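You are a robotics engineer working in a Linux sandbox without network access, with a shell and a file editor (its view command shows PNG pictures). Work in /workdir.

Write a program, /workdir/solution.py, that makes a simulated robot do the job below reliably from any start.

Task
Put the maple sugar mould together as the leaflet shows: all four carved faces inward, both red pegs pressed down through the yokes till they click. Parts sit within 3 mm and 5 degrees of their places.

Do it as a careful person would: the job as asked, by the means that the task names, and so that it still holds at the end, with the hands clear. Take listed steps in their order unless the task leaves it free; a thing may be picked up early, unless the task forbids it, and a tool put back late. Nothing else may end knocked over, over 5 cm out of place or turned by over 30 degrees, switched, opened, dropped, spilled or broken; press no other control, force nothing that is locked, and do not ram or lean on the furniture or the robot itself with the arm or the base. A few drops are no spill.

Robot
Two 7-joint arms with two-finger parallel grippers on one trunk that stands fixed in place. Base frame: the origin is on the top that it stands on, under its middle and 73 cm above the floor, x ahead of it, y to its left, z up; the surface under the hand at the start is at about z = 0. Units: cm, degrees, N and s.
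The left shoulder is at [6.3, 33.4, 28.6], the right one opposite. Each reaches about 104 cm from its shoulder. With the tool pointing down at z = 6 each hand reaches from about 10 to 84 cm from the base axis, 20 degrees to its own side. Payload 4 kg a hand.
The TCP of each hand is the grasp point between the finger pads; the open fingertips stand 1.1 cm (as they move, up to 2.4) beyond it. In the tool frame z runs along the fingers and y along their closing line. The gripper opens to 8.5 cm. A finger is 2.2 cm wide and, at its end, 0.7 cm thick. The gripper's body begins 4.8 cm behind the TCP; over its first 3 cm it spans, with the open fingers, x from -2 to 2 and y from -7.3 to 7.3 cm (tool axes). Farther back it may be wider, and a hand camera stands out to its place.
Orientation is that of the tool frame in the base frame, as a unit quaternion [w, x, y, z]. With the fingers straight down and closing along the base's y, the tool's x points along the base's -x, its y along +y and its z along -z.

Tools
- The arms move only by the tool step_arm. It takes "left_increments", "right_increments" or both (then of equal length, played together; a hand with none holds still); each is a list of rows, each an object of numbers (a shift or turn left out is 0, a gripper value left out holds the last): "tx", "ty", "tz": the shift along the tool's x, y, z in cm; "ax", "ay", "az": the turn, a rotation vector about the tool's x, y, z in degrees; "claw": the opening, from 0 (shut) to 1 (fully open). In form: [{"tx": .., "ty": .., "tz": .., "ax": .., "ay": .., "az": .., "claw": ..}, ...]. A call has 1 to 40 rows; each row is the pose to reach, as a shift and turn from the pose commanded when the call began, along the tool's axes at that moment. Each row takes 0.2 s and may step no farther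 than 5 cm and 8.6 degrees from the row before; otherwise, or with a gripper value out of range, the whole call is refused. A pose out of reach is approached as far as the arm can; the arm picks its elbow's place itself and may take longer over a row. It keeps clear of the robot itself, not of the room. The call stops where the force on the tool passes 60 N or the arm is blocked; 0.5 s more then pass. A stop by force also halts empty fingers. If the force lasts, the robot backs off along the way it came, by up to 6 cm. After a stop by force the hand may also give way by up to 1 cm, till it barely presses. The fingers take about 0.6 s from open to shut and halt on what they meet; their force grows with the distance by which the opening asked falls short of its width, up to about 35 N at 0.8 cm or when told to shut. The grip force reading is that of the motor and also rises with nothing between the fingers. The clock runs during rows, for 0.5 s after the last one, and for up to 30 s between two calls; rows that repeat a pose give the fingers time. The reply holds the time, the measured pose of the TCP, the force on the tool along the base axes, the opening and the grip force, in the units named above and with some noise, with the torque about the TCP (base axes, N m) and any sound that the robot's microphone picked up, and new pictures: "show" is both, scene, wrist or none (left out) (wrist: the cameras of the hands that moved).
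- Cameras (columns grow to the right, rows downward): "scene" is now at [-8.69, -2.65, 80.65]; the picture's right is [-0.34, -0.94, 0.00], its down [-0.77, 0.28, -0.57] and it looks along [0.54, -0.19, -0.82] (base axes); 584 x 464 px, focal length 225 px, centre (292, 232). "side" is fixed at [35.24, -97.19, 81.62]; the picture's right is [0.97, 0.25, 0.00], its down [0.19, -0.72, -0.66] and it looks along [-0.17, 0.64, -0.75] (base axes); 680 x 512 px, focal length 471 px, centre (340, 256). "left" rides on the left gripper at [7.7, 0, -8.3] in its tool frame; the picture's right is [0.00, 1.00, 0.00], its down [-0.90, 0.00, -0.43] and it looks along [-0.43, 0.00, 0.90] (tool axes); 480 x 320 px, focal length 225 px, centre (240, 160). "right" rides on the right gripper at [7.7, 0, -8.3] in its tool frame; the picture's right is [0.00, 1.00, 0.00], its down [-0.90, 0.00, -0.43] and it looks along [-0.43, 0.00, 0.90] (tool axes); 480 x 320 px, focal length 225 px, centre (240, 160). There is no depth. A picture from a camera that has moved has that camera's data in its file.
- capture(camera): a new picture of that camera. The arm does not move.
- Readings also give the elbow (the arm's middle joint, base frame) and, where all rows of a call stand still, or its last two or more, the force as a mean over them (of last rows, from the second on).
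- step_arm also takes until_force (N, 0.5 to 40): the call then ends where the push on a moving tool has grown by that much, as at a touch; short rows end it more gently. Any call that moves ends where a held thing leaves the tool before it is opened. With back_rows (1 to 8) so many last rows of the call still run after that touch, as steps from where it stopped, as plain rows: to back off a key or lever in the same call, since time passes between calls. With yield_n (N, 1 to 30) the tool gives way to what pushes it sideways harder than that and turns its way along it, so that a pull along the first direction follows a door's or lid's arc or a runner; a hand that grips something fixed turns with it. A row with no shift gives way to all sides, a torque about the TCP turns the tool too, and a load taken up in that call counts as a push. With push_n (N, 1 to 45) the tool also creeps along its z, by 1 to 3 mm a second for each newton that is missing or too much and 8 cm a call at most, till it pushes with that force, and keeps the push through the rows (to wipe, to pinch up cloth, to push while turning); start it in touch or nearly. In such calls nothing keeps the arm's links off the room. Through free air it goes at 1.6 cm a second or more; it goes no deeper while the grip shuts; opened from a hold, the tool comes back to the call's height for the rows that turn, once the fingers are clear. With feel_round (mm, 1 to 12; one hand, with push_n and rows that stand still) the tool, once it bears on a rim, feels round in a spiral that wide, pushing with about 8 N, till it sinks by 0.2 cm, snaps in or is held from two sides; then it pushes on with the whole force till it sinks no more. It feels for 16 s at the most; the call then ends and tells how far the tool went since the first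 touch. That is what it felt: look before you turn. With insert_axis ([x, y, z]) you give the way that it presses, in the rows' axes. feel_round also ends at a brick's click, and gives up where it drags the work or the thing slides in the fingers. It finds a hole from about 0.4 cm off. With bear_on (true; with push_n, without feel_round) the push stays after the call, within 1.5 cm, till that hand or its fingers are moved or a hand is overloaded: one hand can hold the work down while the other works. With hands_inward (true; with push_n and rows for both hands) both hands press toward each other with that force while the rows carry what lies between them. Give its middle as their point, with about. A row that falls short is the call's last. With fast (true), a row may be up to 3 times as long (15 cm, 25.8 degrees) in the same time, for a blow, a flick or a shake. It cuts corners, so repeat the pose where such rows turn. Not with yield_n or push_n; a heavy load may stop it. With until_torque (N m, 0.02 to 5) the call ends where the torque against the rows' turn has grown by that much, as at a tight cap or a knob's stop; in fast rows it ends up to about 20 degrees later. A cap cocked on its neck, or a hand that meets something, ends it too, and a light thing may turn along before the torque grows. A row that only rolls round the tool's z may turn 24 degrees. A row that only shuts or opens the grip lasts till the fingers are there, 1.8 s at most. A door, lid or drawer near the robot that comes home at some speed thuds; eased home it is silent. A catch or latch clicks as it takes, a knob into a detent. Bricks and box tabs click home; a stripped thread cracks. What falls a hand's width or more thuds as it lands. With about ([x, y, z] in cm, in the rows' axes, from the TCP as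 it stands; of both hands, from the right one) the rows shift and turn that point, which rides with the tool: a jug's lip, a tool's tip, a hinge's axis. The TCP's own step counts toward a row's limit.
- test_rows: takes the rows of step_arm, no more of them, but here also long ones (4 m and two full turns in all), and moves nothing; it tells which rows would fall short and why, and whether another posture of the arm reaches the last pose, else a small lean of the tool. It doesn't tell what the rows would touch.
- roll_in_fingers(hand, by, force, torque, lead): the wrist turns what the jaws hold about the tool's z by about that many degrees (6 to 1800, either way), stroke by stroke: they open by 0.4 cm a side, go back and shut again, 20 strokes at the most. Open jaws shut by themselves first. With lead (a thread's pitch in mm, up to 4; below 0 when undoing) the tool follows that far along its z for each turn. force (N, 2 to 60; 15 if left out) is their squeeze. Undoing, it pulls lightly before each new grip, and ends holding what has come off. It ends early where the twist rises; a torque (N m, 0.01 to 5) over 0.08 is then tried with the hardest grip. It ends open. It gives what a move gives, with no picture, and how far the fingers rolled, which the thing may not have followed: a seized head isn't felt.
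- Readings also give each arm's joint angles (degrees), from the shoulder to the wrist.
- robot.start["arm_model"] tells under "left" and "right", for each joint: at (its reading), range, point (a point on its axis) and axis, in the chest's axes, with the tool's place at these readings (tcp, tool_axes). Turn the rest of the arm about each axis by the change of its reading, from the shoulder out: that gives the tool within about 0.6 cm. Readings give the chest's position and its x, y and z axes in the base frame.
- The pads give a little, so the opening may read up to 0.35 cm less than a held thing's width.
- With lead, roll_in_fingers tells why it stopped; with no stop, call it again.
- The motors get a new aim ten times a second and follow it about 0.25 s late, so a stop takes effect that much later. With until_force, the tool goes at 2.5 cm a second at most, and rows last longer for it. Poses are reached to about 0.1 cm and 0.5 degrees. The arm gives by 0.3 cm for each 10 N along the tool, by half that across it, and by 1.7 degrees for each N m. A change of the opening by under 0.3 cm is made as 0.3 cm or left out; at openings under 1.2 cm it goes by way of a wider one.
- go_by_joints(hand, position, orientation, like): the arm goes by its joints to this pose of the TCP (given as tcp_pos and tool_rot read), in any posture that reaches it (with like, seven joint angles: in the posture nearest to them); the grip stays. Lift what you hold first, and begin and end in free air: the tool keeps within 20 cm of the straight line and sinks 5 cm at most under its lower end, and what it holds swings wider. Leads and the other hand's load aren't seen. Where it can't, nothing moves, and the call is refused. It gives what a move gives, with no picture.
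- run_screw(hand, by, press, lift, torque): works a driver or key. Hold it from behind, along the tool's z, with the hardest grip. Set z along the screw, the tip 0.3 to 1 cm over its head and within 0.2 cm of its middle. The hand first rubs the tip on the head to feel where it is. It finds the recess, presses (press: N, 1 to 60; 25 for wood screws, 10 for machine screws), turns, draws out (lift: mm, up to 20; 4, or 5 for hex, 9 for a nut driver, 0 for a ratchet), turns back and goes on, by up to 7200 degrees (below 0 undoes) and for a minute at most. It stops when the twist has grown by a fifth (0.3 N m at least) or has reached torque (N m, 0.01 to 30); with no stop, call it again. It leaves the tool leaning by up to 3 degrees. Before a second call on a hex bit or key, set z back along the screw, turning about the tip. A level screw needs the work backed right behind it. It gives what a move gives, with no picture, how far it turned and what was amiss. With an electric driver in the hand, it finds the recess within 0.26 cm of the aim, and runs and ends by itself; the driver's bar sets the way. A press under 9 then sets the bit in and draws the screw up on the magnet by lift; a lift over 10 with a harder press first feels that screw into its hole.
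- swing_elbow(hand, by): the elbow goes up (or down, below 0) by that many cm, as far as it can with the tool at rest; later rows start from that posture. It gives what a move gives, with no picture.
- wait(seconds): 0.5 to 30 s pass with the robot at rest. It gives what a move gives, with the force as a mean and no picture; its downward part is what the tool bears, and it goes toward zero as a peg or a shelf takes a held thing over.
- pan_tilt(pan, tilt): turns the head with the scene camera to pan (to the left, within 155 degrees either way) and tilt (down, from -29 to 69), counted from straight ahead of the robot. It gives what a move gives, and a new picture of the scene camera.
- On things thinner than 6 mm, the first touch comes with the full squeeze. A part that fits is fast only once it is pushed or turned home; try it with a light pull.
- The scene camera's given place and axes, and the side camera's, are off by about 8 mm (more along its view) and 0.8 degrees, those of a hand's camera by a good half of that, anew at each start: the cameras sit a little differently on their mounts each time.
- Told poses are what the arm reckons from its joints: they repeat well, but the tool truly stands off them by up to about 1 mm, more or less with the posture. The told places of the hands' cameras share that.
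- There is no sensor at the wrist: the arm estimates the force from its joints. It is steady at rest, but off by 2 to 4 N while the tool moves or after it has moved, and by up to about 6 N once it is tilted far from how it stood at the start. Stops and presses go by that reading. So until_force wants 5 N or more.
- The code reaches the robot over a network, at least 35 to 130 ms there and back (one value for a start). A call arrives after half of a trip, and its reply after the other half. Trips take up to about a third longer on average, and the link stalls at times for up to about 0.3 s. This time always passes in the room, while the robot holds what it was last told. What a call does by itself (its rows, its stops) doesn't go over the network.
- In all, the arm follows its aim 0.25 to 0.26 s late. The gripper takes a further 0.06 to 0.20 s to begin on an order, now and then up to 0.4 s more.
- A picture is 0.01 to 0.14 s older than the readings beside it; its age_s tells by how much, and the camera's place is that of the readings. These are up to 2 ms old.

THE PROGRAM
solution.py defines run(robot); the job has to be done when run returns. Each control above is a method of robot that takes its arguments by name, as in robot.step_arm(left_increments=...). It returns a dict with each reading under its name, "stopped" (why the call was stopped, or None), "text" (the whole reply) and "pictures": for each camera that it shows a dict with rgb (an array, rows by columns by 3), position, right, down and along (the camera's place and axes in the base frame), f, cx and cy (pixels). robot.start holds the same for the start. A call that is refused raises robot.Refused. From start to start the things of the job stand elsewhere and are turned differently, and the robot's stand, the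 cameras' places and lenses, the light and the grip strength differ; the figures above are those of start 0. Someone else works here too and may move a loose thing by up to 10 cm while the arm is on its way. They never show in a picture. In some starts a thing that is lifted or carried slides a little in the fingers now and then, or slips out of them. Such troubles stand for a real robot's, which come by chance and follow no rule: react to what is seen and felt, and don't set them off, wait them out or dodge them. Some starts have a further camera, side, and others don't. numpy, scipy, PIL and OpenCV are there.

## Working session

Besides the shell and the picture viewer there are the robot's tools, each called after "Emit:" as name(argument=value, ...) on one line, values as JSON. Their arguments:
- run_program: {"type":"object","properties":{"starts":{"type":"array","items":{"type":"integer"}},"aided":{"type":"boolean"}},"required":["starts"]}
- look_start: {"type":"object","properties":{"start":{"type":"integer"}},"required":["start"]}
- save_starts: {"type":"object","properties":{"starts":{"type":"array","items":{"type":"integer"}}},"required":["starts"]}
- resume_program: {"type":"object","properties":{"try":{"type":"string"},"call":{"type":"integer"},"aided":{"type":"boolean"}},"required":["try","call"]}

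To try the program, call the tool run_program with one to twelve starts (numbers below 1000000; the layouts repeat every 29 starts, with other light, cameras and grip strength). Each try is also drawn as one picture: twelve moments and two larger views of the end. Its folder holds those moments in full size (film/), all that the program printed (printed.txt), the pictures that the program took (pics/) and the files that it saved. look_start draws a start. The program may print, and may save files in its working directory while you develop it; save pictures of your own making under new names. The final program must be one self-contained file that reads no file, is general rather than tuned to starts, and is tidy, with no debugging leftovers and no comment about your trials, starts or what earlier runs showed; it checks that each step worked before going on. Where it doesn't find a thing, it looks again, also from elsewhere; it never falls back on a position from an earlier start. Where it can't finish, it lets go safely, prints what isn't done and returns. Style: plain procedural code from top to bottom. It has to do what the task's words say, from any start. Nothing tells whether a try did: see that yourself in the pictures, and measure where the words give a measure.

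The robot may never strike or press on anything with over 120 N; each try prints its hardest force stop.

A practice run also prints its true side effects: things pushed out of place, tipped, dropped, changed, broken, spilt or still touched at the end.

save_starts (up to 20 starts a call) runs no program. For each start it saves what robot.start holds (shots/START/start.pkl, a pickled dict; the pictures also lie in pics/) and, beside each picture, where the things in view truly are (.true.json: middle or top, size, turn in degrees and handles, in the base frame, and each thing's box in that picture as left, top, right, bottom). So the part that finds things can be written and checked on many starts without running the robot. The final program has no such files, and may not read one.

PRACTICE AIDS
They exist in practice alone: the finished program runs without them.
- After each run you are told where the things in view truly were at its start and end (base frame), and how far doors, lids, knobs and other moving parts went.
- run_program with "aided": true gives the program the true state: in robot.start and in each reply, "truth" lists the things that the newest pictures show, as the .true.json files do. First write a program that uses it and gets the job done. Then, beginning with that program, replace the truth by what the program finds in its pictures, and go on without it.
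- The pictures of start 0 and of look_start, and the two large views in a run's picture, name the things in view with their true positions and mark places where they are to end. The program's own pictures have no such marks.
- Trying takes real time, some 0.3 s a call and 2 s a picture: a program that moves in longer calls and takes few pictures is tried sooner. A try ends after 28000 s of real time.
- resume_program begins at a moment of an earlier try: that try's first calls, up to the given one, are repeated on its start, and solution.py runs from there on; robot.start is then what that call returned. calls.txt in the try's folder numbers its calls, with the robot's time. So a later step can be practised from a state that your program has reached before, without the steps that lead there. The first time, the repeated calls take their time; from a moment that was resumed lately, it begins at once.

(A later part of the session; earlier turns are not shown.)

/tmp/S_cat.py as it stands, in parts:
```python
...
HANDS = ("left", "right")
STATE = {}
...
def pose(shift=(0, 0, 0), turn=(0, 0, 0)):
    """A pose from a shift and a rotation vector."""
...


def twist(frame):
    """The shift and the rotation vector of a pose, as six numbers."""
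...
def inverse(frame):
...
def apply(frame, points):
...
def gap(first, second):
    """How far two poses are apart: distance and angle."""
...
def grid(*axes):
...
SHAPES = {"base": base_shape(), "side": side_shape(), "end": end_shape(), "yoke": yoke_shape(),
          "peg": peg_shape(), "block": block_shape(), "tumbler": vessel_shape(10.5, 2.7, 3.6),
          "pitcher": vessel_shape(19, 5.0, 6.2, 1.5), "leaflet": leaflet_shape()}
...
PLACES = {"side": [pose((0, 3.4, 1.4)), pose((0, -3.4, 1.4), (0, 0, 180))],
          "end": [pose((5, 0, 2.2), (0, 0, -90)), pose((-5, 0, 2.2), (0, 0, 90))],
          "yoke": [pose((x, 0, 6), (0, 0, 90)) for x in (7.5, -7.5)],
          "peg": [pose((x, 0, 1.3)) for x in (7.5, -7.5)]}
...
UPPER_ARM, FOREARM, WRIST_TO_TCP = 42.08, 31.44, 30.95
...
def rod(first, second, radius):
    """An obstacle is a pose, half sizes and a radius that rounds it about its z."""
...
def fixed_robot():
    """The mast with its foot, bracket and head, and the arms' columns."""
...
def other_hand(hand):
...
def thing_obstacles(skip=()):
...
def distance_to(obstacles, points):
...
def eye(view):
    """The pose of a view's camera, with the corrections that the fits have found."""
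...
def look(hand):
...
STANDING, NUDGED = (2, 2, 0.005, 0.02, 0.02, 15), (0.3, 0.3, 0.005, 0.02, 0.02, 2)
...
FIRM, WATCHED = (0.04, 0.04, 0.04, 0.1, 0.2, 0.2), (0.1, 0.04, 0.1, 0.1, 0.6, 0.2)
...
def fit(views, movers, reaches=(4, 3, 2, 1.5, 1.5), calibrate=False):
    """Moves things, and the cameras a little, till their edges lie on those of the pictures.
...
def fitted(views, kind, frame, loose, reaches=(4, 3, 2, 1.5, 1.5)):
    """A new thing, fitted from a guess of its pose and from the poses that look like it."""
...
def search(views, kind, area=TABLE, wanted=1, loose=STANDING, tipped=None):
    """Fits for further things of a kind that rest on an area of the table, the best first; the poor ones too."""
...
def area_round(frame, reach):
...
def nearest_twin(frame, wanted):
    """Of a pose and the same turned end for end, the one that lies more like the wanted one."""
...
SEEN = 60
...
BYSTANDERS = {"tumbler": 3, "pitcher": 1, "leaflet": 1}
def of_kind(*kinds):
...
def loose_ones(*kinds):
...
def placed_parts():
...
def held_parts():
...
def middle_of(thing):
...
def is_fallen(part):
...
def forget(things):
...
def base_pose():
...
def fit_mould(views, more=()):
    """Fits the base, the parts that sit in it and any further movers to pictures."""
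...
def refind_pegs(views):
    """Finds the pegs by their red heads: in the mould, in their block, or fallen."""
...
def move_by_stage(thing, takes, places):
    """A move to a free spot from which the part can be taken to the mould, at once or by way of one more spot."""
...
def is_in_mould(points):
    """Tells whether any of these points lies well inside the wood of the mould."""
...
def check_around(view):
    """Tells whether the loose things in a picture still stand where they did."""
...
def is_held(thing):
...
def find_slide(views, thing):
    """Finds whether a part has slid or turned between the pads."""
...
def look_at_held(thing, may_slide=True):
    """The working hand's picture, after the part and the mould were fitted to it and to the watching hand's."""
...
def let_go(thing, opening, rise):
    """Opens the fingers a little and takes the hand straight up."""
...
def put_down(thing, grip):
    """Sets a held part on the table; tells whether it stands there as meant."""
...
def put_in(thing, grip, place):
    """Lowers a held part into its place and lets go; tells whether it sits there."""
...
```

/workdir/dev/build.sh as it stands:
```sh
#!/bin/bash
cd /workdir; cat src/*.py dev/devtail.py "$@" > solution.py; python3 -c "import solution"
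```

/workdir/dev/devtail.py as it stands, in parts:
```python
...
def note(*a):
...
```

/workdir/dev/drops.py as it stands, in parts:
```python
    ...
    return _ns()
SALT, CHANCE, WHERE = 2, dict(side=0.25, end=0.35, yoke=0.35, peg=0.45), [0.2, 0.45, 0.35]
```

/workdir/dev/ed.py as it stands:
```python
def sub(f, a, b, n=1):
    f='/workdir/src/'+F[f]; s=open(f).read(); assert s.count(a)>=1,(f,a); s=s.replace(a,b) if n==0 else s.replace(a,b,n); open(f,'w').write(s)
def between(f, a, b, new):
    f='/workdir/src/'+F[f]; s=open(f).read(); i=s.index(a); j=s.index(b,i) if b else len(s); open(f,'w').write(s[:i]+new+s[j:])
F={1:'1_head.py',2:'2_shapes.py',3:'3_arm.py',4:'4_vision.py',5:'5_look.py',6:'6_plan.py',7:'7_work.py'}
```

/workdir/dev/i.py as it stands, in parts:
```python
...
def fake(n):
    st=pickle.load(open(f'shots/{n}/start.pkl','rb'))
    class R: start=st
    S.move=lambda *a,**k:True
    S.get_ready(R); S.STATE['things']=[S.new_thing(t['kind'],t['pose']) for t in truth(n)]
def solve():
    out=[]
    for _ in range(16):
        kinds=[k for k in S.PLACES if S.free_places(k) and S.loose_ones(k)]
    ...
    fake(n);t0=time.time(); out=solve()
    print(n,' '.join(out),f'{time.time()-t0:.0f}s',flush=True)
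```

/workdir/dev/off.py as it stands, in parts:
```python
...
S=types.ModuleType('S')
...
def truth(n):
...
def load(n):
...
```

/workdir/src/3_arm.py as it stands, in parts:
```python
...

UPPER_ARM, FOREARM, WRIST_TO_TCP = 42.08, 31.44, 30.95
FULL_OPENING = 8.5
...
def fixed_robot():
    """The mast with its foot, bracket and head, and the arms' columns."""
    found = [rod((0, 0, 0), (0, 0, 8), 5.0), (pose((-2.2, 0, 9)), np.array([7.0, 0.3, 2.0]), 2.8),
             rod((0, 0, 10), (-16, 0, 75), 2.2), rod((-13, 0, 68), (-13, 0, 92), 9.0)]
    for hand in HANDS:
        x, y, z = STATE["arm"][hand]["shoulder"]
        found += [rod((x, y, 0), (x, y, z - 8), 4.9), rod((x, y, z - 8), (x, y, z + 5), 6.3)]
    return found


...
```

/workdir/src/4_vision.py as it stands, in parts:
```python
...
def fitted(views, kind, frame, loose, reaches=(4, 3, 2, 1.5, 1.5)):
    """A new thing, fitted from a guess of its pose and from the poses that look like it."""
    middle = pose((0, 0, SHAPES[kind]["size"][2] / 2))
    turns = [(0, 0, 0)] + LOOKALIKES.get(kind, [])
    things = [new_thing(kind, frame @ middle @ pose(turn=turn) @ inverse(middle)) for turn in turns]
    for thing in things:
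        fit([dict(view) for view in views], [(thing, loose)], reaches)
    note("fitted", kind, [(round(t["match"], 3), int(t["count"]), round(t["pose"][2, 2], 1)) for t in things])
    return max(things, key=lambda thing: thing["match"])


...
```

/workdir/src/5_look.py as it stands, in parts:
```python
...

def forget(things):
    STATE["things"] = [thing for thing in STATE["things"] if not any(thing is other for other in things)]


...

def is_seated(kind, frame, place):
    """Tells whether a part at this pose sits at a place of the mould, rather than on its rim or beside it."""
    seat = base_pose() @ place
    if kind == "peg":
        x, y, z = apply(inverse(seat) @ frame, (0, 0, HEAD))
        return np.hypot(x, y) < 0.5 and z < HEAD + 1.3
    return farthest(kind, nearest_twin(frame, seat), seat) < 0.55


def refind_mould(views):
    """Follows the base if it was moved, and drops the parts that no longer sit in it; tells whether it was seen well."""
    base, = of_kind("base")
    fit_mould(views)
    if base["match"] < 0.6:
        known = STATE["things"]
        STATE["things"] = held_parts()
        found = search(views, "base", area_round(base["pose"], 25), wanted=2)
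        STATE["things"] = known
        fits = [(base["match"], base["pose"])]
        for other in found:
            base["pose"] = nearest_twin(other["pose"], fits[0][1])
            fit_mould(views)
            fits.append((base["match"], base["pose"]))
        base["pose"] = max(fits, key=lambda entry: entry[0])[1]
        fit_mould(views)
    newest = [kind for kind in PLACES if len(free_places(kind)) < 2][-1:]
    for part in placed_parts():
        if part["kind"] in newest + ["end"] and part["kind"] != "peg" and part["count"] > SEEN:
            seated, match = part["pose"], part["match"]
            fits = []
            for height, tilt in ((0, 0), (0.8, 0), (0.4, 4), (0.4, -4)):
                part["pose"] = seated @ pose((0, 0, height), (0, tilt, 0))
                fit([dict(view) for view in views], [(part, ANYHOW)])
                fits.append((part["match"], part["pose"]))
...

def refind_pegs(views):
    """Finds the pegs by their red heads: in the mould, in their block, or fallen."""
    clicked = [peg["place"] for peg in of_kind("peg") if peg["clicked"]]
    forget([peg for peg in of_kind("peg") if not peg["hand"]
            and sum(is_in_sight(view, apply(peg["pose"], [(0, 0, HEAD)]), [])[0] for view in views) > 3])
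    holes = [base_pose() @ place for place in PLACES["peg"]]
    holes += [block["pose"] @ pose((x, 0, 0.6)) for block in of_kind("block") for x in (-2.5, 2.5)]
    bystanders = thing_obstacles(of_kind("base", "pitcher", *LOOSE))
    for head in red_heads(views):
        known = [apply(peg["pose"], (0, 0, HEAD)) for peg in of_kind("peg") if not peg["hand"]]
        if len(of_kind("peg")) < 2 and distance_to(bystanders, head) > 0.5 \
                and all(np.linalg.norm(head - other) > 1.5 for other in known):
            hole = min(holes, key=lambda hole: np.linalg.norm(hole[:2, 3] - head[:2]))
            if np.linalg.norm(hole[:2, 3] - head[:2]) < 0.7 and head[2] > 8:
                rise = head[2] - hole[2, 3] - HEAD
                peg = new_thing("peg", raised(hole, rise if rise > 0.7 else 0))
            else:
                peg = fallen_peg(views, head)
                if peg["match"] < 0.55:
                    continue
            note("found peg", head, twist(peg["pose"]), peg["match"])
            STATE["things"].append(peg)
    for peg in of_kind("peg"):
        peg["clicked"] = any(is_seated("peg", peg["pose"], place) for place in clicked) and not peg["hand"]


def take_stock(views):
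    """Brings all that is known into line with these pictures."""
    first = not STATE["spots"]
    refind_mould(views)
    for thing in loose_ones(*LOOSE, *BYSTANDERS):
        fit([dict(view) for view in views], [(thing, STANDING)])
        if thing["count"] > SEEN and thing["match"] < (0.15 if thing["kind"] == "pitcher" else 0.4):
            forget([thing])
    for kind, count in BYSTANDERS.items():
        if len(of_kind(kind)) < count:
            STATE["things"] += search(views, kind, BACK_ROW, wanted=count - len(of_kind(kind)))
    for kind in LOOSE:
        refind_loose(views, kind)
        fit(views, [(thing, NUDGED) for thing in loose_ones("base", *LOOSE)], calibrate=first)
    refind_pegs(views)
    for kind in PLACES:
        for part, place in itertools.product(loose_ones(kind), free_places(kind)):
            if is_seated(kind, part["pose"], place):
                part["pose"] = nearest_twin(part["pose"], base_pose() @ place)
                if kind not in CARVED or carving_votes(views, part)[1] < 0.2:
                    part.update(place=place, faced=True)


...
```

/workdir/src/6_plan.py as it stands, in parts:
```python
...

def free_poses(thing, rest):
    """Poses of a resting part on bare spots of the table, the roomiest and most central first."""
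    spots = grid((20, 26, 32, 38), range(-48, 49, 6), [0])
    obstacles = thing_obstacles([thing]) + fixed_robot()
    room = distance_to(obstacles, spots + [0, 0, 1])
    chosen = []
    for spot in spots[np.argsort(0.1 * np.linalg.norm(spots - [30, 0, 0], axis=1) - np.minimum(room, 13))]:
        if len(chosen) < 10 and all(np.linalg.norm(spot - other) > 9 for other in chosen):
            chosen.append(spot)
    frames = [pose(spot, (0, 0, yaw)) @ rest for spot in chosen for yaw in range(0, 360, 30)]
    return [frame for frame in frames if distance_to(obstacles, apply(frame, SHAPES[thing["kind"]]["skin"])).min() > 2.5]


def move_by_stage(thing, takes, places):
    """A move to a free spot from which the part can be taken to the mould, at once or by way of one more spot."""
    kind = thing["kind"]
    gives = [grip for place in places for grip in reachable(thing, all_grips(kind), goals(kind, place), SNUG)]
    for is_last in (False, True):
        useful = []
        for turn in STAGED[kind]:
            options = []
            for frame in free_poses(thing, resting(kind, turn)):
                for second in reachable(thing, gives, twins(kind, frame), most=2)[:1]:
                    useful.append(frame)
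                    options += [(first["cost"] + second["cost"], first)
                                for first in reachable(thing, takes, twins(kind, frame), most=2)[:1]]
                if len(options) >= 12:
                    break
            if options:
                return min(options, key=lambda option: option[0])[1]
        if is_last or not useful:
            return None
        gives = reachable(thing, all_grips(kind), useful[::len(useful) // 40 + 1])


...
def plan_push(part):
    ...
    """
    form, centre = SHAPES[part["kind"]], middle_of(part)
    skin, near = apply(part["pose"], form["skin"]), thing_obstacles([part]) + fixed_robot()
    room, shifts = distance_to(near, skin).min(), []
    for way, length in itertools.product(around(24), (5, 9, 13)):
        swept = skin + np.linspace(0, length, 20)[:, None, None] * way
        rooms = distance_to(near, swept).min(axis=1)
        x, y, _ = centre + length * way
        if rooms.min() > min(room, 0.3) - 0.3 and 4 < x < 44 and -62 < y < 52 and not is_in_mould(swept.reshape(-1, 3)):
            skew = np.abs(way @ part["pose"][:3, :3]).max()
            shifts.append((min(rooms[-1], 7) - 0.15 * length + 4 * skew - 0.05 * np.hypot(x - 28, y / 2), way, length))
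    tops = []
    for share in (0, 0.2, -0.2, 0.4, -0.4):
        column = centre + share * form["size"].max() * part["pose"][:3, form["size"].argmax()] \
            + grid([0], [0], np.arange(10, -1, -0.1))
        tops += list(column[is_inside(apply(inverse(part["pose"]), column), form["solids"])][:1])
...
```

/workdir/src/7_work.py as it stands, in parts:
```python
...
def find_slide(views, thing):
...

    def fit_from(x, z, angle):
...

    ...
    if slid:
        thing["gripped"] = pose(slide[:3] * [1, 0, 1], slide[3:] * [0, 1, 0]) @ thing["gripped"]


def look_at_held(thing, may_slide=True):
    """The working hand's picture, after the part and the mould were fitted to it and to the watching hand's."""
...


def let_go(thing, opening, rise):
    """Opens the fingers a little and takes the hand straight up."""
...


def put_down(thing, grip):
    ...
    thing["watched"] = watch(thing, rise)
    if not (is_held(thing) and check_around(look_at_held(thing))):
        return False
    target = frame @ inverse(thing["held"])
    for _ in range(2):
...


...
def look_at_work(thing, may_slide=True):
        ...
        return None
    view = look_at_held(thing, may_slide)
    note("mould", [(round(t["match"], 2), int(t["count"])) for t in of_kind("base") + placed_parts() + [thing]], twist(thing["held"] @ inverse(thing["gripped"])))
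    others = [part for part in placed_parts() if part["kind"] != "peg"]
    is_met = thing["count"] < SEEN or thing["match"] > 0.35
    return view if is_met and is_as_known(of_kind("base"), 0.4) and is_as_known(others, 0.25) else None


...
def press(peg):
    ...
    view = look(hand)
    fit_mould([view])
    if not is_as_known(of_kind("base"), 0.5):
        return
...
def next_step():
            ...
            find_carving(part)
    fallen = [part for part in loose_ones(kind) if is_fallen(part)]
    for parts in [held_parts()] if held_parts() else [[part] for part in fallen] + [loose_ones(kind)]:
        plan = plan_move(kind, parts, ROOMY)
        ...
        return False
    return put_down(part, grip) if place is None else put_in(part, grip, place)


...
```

```bash
cd /workdir/dev && python3 - <<'E'
from ed import *
sub(4,'''    note("fitted", kind, [(round(t["match"], 3), int(t["count"]), round(t["pose"][2, 2], 1)) for t in things])
''','')
sub(5,'''def is_seated(''','''def follow_base(views):
    """Fits the mould from several starts along its length, since its long edges meet the pictures at any of them."""
    base, = of_kind("base")
    start, fits = base["pose"], []
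    nearest = sorted(views, key=lambda view: np.linalg.norm(eye(view)[:3, 3] - start[:3, 3]))[:6]
    for along in 0.6 * np.arange(-4, 5):
        base["pose"] = start @ pose((along, 0, 0))
        fit_mould([dict(view) for view in nearest])
        matches, counts = np.array([(part["match"], part["count"]) for part in [base] + placed_parts()]).T
        fits.append((matches @ counts / (counts.sum() + SEEN) + 0.05 * (along == 0), base["pose"]))
    merit, base["pose"] = max(fits, key=lambda entry: entry[0])
    if gap(start, base["pose"])[0] > 0.35: note("BASE MOVED", twist(inverse(start) @ base["pose"]), merit, fits[4][0])
    fit_mould(views)
    return merit


def is_seated(''')
between(5,'''    fit_mould(views)
    if base["match"] < 0.6:''','''    newest =''','''    fits = [(follow_base(views), base["pose"])]
    if base["match"] < 0.6:
        known = STATE["things"]
        STATE["things"] = held_parts()
        found = search(views, "base", area_round(base["pose"], 25), wanted=2)
        STATE["things"] = known
        for other in found:
            base["pose"] = nearest_twin(other["pose"], fits[0][1])
            fits.append((follow_base(views), base["pose"]))
        base["pose"] = max(fits, key=lambda entry: entry[0])[1]
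        fit_mould(views)
''')
between(5,'''        fit([dict(view) for view in views], [(thing, STANDING)])''','''    for kind, count in BYSTANDERS''','''        forget([thing])
        again = fitted(views, thing["kind"], thing["pose"], STANDING)
        if again["count"] <= SEEN or again["match"] > (0.15 if thing["kind"] == "pitcher" else 0.4):
            STATE["things"].append(again if again["count"] > SEEN else thing)
''')
between(7,'def look_at_held(','def let_go(','''def look_at_held(thing):
    """Pictures of a held part by the working hand and, if there is one, by the watching hand."""
    views = [look(thing["hand"])]
    if thing["watched"]:
        views.append(dict(look(other_hand(thing["hand"])), partner=views[0]))
    return views


''')
sub(7,'''        thing["gripped"] = pose(slide[:3] * [1, 0, 1], slide[3:] * [0, 1, 0]) @ thing["gripped"]
''','''        thing["gripped"] = pose(slide[:3] * [1, 0, 1], slide[3:] * [0, 1, 0]) @ thing["gripped"]
    thing["held"] = thing["gripped"]
''')
sub(7,'''    if not (is_held(thing) and check_around(look_at_held(thing))):
        return False
''','''    views = look_at_held(thing)
    if not (is_held(thing) and check_around(views[0])):
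        return False
    find_slide(views, thing)
''')
sub(7,'''    view = look_at_held(thing, may_slide)
''','''    views = look_at_held(thing)
    if may_slide:
        follow_base(views)
        find_slide(views, thing)
    thing["held"] = thing["gripped"]
    fit_mould(views, [(thing, WATCHED if thing["watched"] else FIRM)])
''')
sub(7,'''    return view if is_met and''','''    return views[0] if is_met and''')
sub(7,'''    fit_mould([view])
    if not is_as_known''','''    follow_base([view])
    if not is_as_known''')
sub(7,'''    return put_down(part, grip) if place is None else put_in(part, grip, place)
''','''    if place is not None:
        return put_in(part, grip, place)
    is_suspect = part["misses"] >= 2
    return put_down(part, grip) and not is_suspect
''')
E
cd /workdir; sed -n '/^\[18[0-9] /,/^\[226 /p' runs/018_start102/log.txt | cut -c1-200; OMP_NUM_THREADS=1 python3 dev/see.py runs/018_start102 176 182 185 189 -s 1.7 -c 2
```

```text
[189 501s] seated? side [ 0.018  0.17   0.89  -0.031 -0.218 -0.105] 0.373 0.478 3081.900
[189 501s] seated? side [-0.013  0.003  0.622 -1.362  0.255  0.272] 0.304 0.401 2365.500
[189 501s] found side [((0.88), 2167, [23.4, -0.7, 1.4, -1.8, 11.3, -161.5]), ((0.49), 1855, [22.8, -0.0, 5.2, 29.1, -99.1, -144.4])]
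[189 501s] found block [((0.94), 1189, [37.8, -31.5, 0.0, -0.0, -0.0, -54.2])]
[189 501s] found end [((0.87), 1014, [17.0, -39.4, 0.0, -0.0, 0.0, -70.6]), ((0.86), 1148, [30.3, 3.5, 6.0, -10.1, -43.8, -41.0]), ((0.61), 734, [17.1, 5.0, 4.8, -118.5, -24.4, -120.5])]
[189 501s] found yoke [((0.95), 1793, [19.6, -10.2, -0.0, 0.0, -0.0, -163.9]), ((0.92), 1147, [6.8, -19.5, -0.0, -0.0, 0.0, -102.2])]
[189 501s] found peg [ 36.28  -29.51    9.341] [ 36.354 -29.503   0.604  -0.026  -0.024 -54.251] 0.000
[189 501s] found peg [ 39.262 -33.576   9.297] [ 39.275 -33.561   0.607  -0.026  -0.024 -54.251] 0.000
[207 594s] seated? side [ 0.012  0.116  0.819  0.06  -0.156 -0.018] 0.340 0.435 4836.200
[207 594s] found side [((0.9), 4276, [21.4, 5.6, 1.5, -9.1, -1.3, 18.0]), ((0.89), 4408, [23.4, -0.7, 1.4, -1.8, 11.3, -161.5]), ((0.38), 2029, [62.8, -33.4, 6.5, 126.8, -127.1, 0.0])]
[207 594s] found block [((0.95), 1318, [37.8, -31.5, 0.0, -0.0, -0.0, -54.2])]
[207 594s] found end [((0.85), 1066, [17.0, -39.4, 0.0, -0.0, 0.0, -70.8]), ((0.81), 2364, [30.3, 3.5, 6.0, -10.0, -43.8, -40.9])]
[207 594s] found yoke [((0.92), 3079, [19.6, -10.2, -0.0, 0.0, -0.0, -164.0]), ((0.91), 1861, [6.9, -19.6, -0.0, -0.0, 0.0, -102.3])]
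[207 594s] found peg [ 36.299 -29.513   9.369] [ 36.377 -29.516   0.603  -0.035  -0.034 -54.242] 0.000
[207 594s] found peg [ 39.281 -33.598   9.292] [ 39.299 -33.574   0.607  -0.035  -0.034 -54.242] 0.000
[207 594s] carving side [ 0.937 -0.197] 22
[207 594s] carving side [ 1.022 -0.16 ] 22
[210 633s] carving end [ 0.628 -0.302] 23
[210 633s] carving end [ 0.527 -0.277] 22
[210 633s] plan side right 31.817 [   0.       0.       6.298 -180.       0.       0.   ] mould [21.298  5.777  1.4   -0.002  0.078 18.086]
[214 645s] refit side [-0.049 -0.084 -0.013  0.001  0.025 -0.149] 0.821 342.700
[214 645s] around [('side', (0.85), 342), ('side', (0.9), 261), ('end', (0.85), 215), ('yoke', (0.78), 281)]
[216 649s] refit side [ 0.047  0.026  0.006  0.    -0.028  0.198] 0.910 253.900
[218 651s] refit side [ 0.024 -0.018 -0.002  0.    -0.009  0.052] 0.772 170.600
[219 653s] picked [ 0.058  0.042  0.07   0.252  0.34  -0.523] 1.510
[223 660s] watch 15 111.028
[226 664s] SLID [-0.011  0.02  -0.147  0.016  0.395 -0.076] 0.880 0.880 471.100 1
```

View /tmp/a.png

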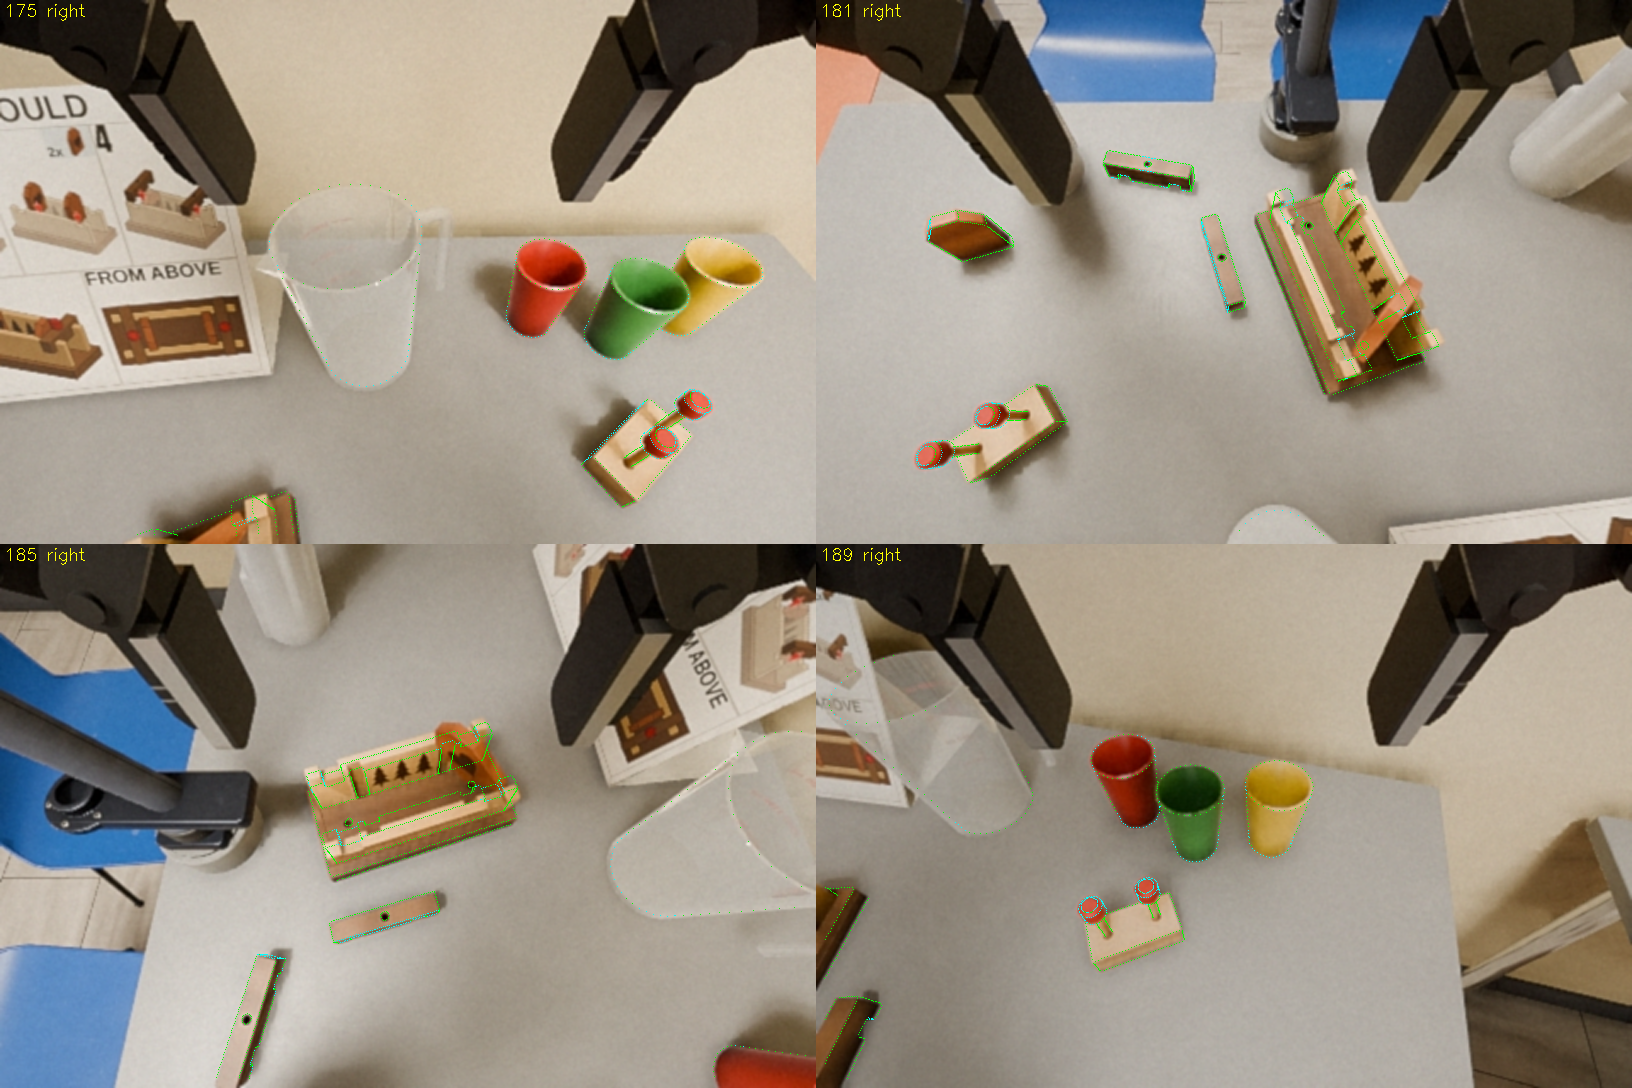

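```bash
cd /workdir/dev && python3 - <<'E'
from ed import *
sub(5,'''def forget(things):''','''def is_on_mould(part):
    skin = apply(inverse(base_pose()) @ part["pose"], SHAPES[part["kind"]]["skin"])
    return (np.abs(skin[:, :2]) < SHAPES["base"]["size"][:2] / 2 + 0.3).all(axis=1).any()


def forget(things):''')
sub(5,'''def take_stock(views):''','''def known_breadth():
    """From where to where along y there surely is table: as far as the arms' columns and the things stand on it."""
    ys = [STATE["arm"][hand]["shoulder"][1] + side * COLUMN for hand in HANDS for side in (-1, 1)]
    for thing in STATE["things"]:
        if thing["match"] > 0.6:
            ys += list(apply(thing["pose"], SHAPES[thing["kind"]]["skin"])[:, 1])
    return min(ys), max(ys)


def take_stock(views):''')
sub(5,'''    refind_pegs(views)
    for kind in PLACES:''','''    refind_pegs(views)
    if first:
        STATE["breadth"] = known_breadth()
    for kind in PLACES:''')
sub(3,'''rod((x, y, 0), (x, y, z - 8), 4.9)''','''rod((x, y, 0), (x, y, z - 8), COLUMN)''')
sub(3,'''UPPER_ARM, FOREARM, WRIST_TO_TCP = 42.08, 31.44, 30.95''','''UPPER_ARM, FOREARM, WRIST_TO_TCP, COLUMN = 42.08, 31.44, 30.95, 4.9''')
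between(6,'def free_poses(','def move_by_stage(','''def overhang(points):
    """How far points reach beyond the known breadth of the table."""
    low, high = STATE["breadth"]
    return max(low - points[:, 1].min(), points[:, 1].max() - high, 0)


def free_poses(thing, rest):
    """Poses of a resting part on bare spots of the table, the roomiest and most central first."""
    spots = grid((20, 26, 32, 38), [y for y in range(-48, 49, 6) if not overhang(grid([0], (y - 4, y + 4)))], [0])
    obstacles = thing_obstacles([thing]) + fixed_robot()
    room = distance_to(obstacles, spots + [0, 0, 1])
    chosen = []
    for spot in spots[np.argsort(0.1 * np.linalg.norm(spots - [30, 0, 0], axis=1) - np.minimum(room, 13))]:
        if len(chosen) < 10 and all(np.linalg.norm(spot - other) > 9 for other in chosen):
            chosen.append(spot)
    frames = [pose(spot, (0, 0, yaw)) @ rest for spot in chosen for yaw in range(0, 360, 30)]
    skins = [apply(frame, SHAPES[thing["kind"]]["skin"]) for frame in frames]
    return [frame for frame, skin in zip(frames, skins) if distance_to(obstacles, skin).min() > 2.5 and not overhang(skin)]


''')
sub(6,'''        if rooms.min() > min(room, 0.3) - 0.3 and 4 < x < 44 and -62 < y < 52 and not is_in_mould(swept.reshape(-1, 3)):''','''        is_on_table = 4 < x < 44 and overhang(swept[-1]) <= overhang(skin)
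        if is_on_table and rooms.min() > min(room, 0.3) - 0.3 and not is_in_mould(swept.reshape(-1, 3)):''')
sub(7,'''    fallen = [part for part in loose_ones(kind) if is_fallen(part)]
''','''    fallen = [part for part in loose_ones(*PLACES) if is_fallen(part) and (part["kind"] == kind or is_on_mould(part))]
    fallen.sort(key=lambda part: -middle_of(part)[2])
''')
sub(7,'''    is_suspect = part["misses"] >= 2
''','''    is_suspect = part["misses"] >= 2 or part["kind"] != kind
''')
E
python3 - <<'E'
s=open('/workdir/dev/i.py').read()
s=s.replace("for t in truth(n)]\n","for t in truth(n)]\n    for t in S.STATE['things']: t['match']=.9*(t['kind']!='pitcher')\n    S.STATE['breadth']=S.known_breadth()\n")
s=s.replace("print(n,' '.join(out)","print(n,np.round(S.STATE['breadth']),' '.join(out)")
open('/workdir/dev/i.py','w').write(s)
E
cd /workdir; export OMP_NUM_THREADS=1; (python3 dev/i.py $(seq 0 14) > /tmp/i1.txt 2>&1 & python3 dev/i.py $(seq 15 28) > /tmp/i2.txt 2>&1; wait); cat /tmp/i1.txt /tmp/i2.txt
```

```text
Still running in the background as job /tmp/bash_jobs.1000/8616622b87a9 (pid 10562).
```

```bash
cat /tmp/bash_jobs.1000/8616622b87a9/stdout /tmp/bash_jobs.1000/8616622b87a9/stderr; cd /workdir; ls shots/0/pics; python3 -c "
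import json;d=json.load(open('shots/0/pics/000_scene.true.json'));print([t['name'] for t in d['things']])"
```

```text
0 [-68.  41.] sL0 sR3 eR62/15,15 eL71/30,30 yL21 yR21 pR1 pR47/15,15 63s
1 [-41.  66.] sL23 sR45/15,15 eL42/15,15 eL82/30,30 yL21 yR72/15,15 pR1 pR1 55s
2 [-42.  58.] sR55/15,15 sR80 eL0 eR111/45,45 yL21 yL21 pL1 pR12 65s
3 [-57.  41.] sL0 sL3 eR42/15,15 eL114/45,45 yR29 yR70/15,15 pR14 pR72/15,15 48s
4 [-38.  62.] sL1 sR39 eL0 eL0 yR22 yL23 pR1 pR1 56s
5 [-46.  56.] sR38 sL69/30,30 eL0 eL27 yL21 yL25 pR1 pR1 55s
6 [-38.  73.] sL71/15,15 sL42/15,15* sR0 eR0 eR41/15,15 yL21 yR23 pR1 pR7 56s
7 [-40.  65.] sL44/15,15 sR49/15,15 eL0 eL26 yL21 yR26 pR1 pL1 60s
8 [-42.  56.] sR20 sL23 eL0 eR43/15,15 yL21 yR29 pR1 pR1 65s
9 [-67.  38.] sL5 sL30 eL43/15,15 eR61/15,15 yR22 yR66/15,15 pR1 pR93/15,15 46s
10 [-49.  61.] sL34 sR68/30,30 eL7 eL86/30,30 yL21 yR71/15,15 pR1 pR1 48s
11 [-62.  38.] sR0 sR25 eL0 eR44/15,15 yL21 yR21 pR1 pR1 47s
12 [-58.  43.] sR19 sR29 eR69/30,30 eL72/30,30 yR29 yL30 pR1 pR47/15,15 42s
13 [-44.  60.] sL0 sR60/15,15 eL0 eL61/15,15 yR28 yL75/15,15 pR1 pL4 42s
14 [-51.  52.] sR0 sR65/15,15 eL0 eL15 yL21 yL72/15,15 pR1 pR1 64s
15 [-47.  49.] sR0 sL3 eL0 eR75/30,30 yL21 yL21 pR1 pR1 74s
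16 [-38.  69.] sR132/45,45 sL18* sR30 eL68/15,15 eR83/30,30 yR21 yL49 pR1 pR44 68s
17 [-38.  70.] sL0 sL91/30,30 eL0 eR0 yR21 yR21 pR1 pR3 64s
18 [-38.  69.] sL41/15,15 sL78/15,15 eR0 eR2 yR21 yL21 pL1 pR1 56s
19 [-38.  62.] sR19 sL64/30,30 eL0 eR5 yL21 yL24 pR1 pR1 58s
20 [-62.  41.] sR0 sR28 eL44/15,15 eR64/30,30 yL21 yR25 pR1 pR10 46s
21 [-38.  71.] sL43/15,15 sR69/30,30 eR0 eL2 yL21 yR21 pR1 pR3 54s
22 [-41.  62.] sL8 sL107/30,30 eL0 eL45/15,15 yR22 yL28 pR1 pR1 49s
23 [-38.  60.] sL4 sR47/15,15 eL0 eL40/15,15 yL21 yR67/15,15 pR1 pR1 58s
24 [-57.  50.] sR0 sR20 eL0 eR44/15,15 yL21 yR30 pR1 pR3 51s
25 [-38.  62.] sL49/15,15 sR85/15,15 eL0 eL0 yL21 yR128/45,45 pR1 pR1 53s
26 [-38.  69.] sL40/15,15 sL44/15,15 eR0 eR4 yR32 yR74/15,15 pL1 pR50/15,15 53s
27 [-62.  38.] sL0 sL28 eR62/30,30 eL139/45,45 yL34 yR113/45,45 pR49/15,15 pR90/30,30 40s
28 [-38.  65.] sR34 sL66/15,15 eL15 eR32 yL21 yR23 pR1 pR1 47s
000_left.json
000_left.png
000_left.true.json
000_right.json
000_right.png
000_right.true.json
000_scene.json
000_scene.png
000_scene.true.json
000_side.json
000_side.png
000_side.true.json
['mould base', 'mould side', 'mould end', 'notched yoke', 'mould side', 'mould end', 'notched yoke', 'locking peg', 'locking peg', 'plastic tumbler', 'water pitcher', 'plastic tumbler', 'plastic tumbler', 'peg block', 'leaflet']
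```

```bash
cd /workdir; sed -i 's/^SALT, CHANCE, WHERE = 2,/SALT, CHANCE, WHERE = 3,/' dev/drops.py; dev/build.sh dev/drops.py; tail -1 solution.py
```

```text
SALT, CHANCE, WHERE = 3, dict(side=0.25, end=0.35, yoke=0.35, peg=0.45), [0.2, 0.45, 0.35]
```

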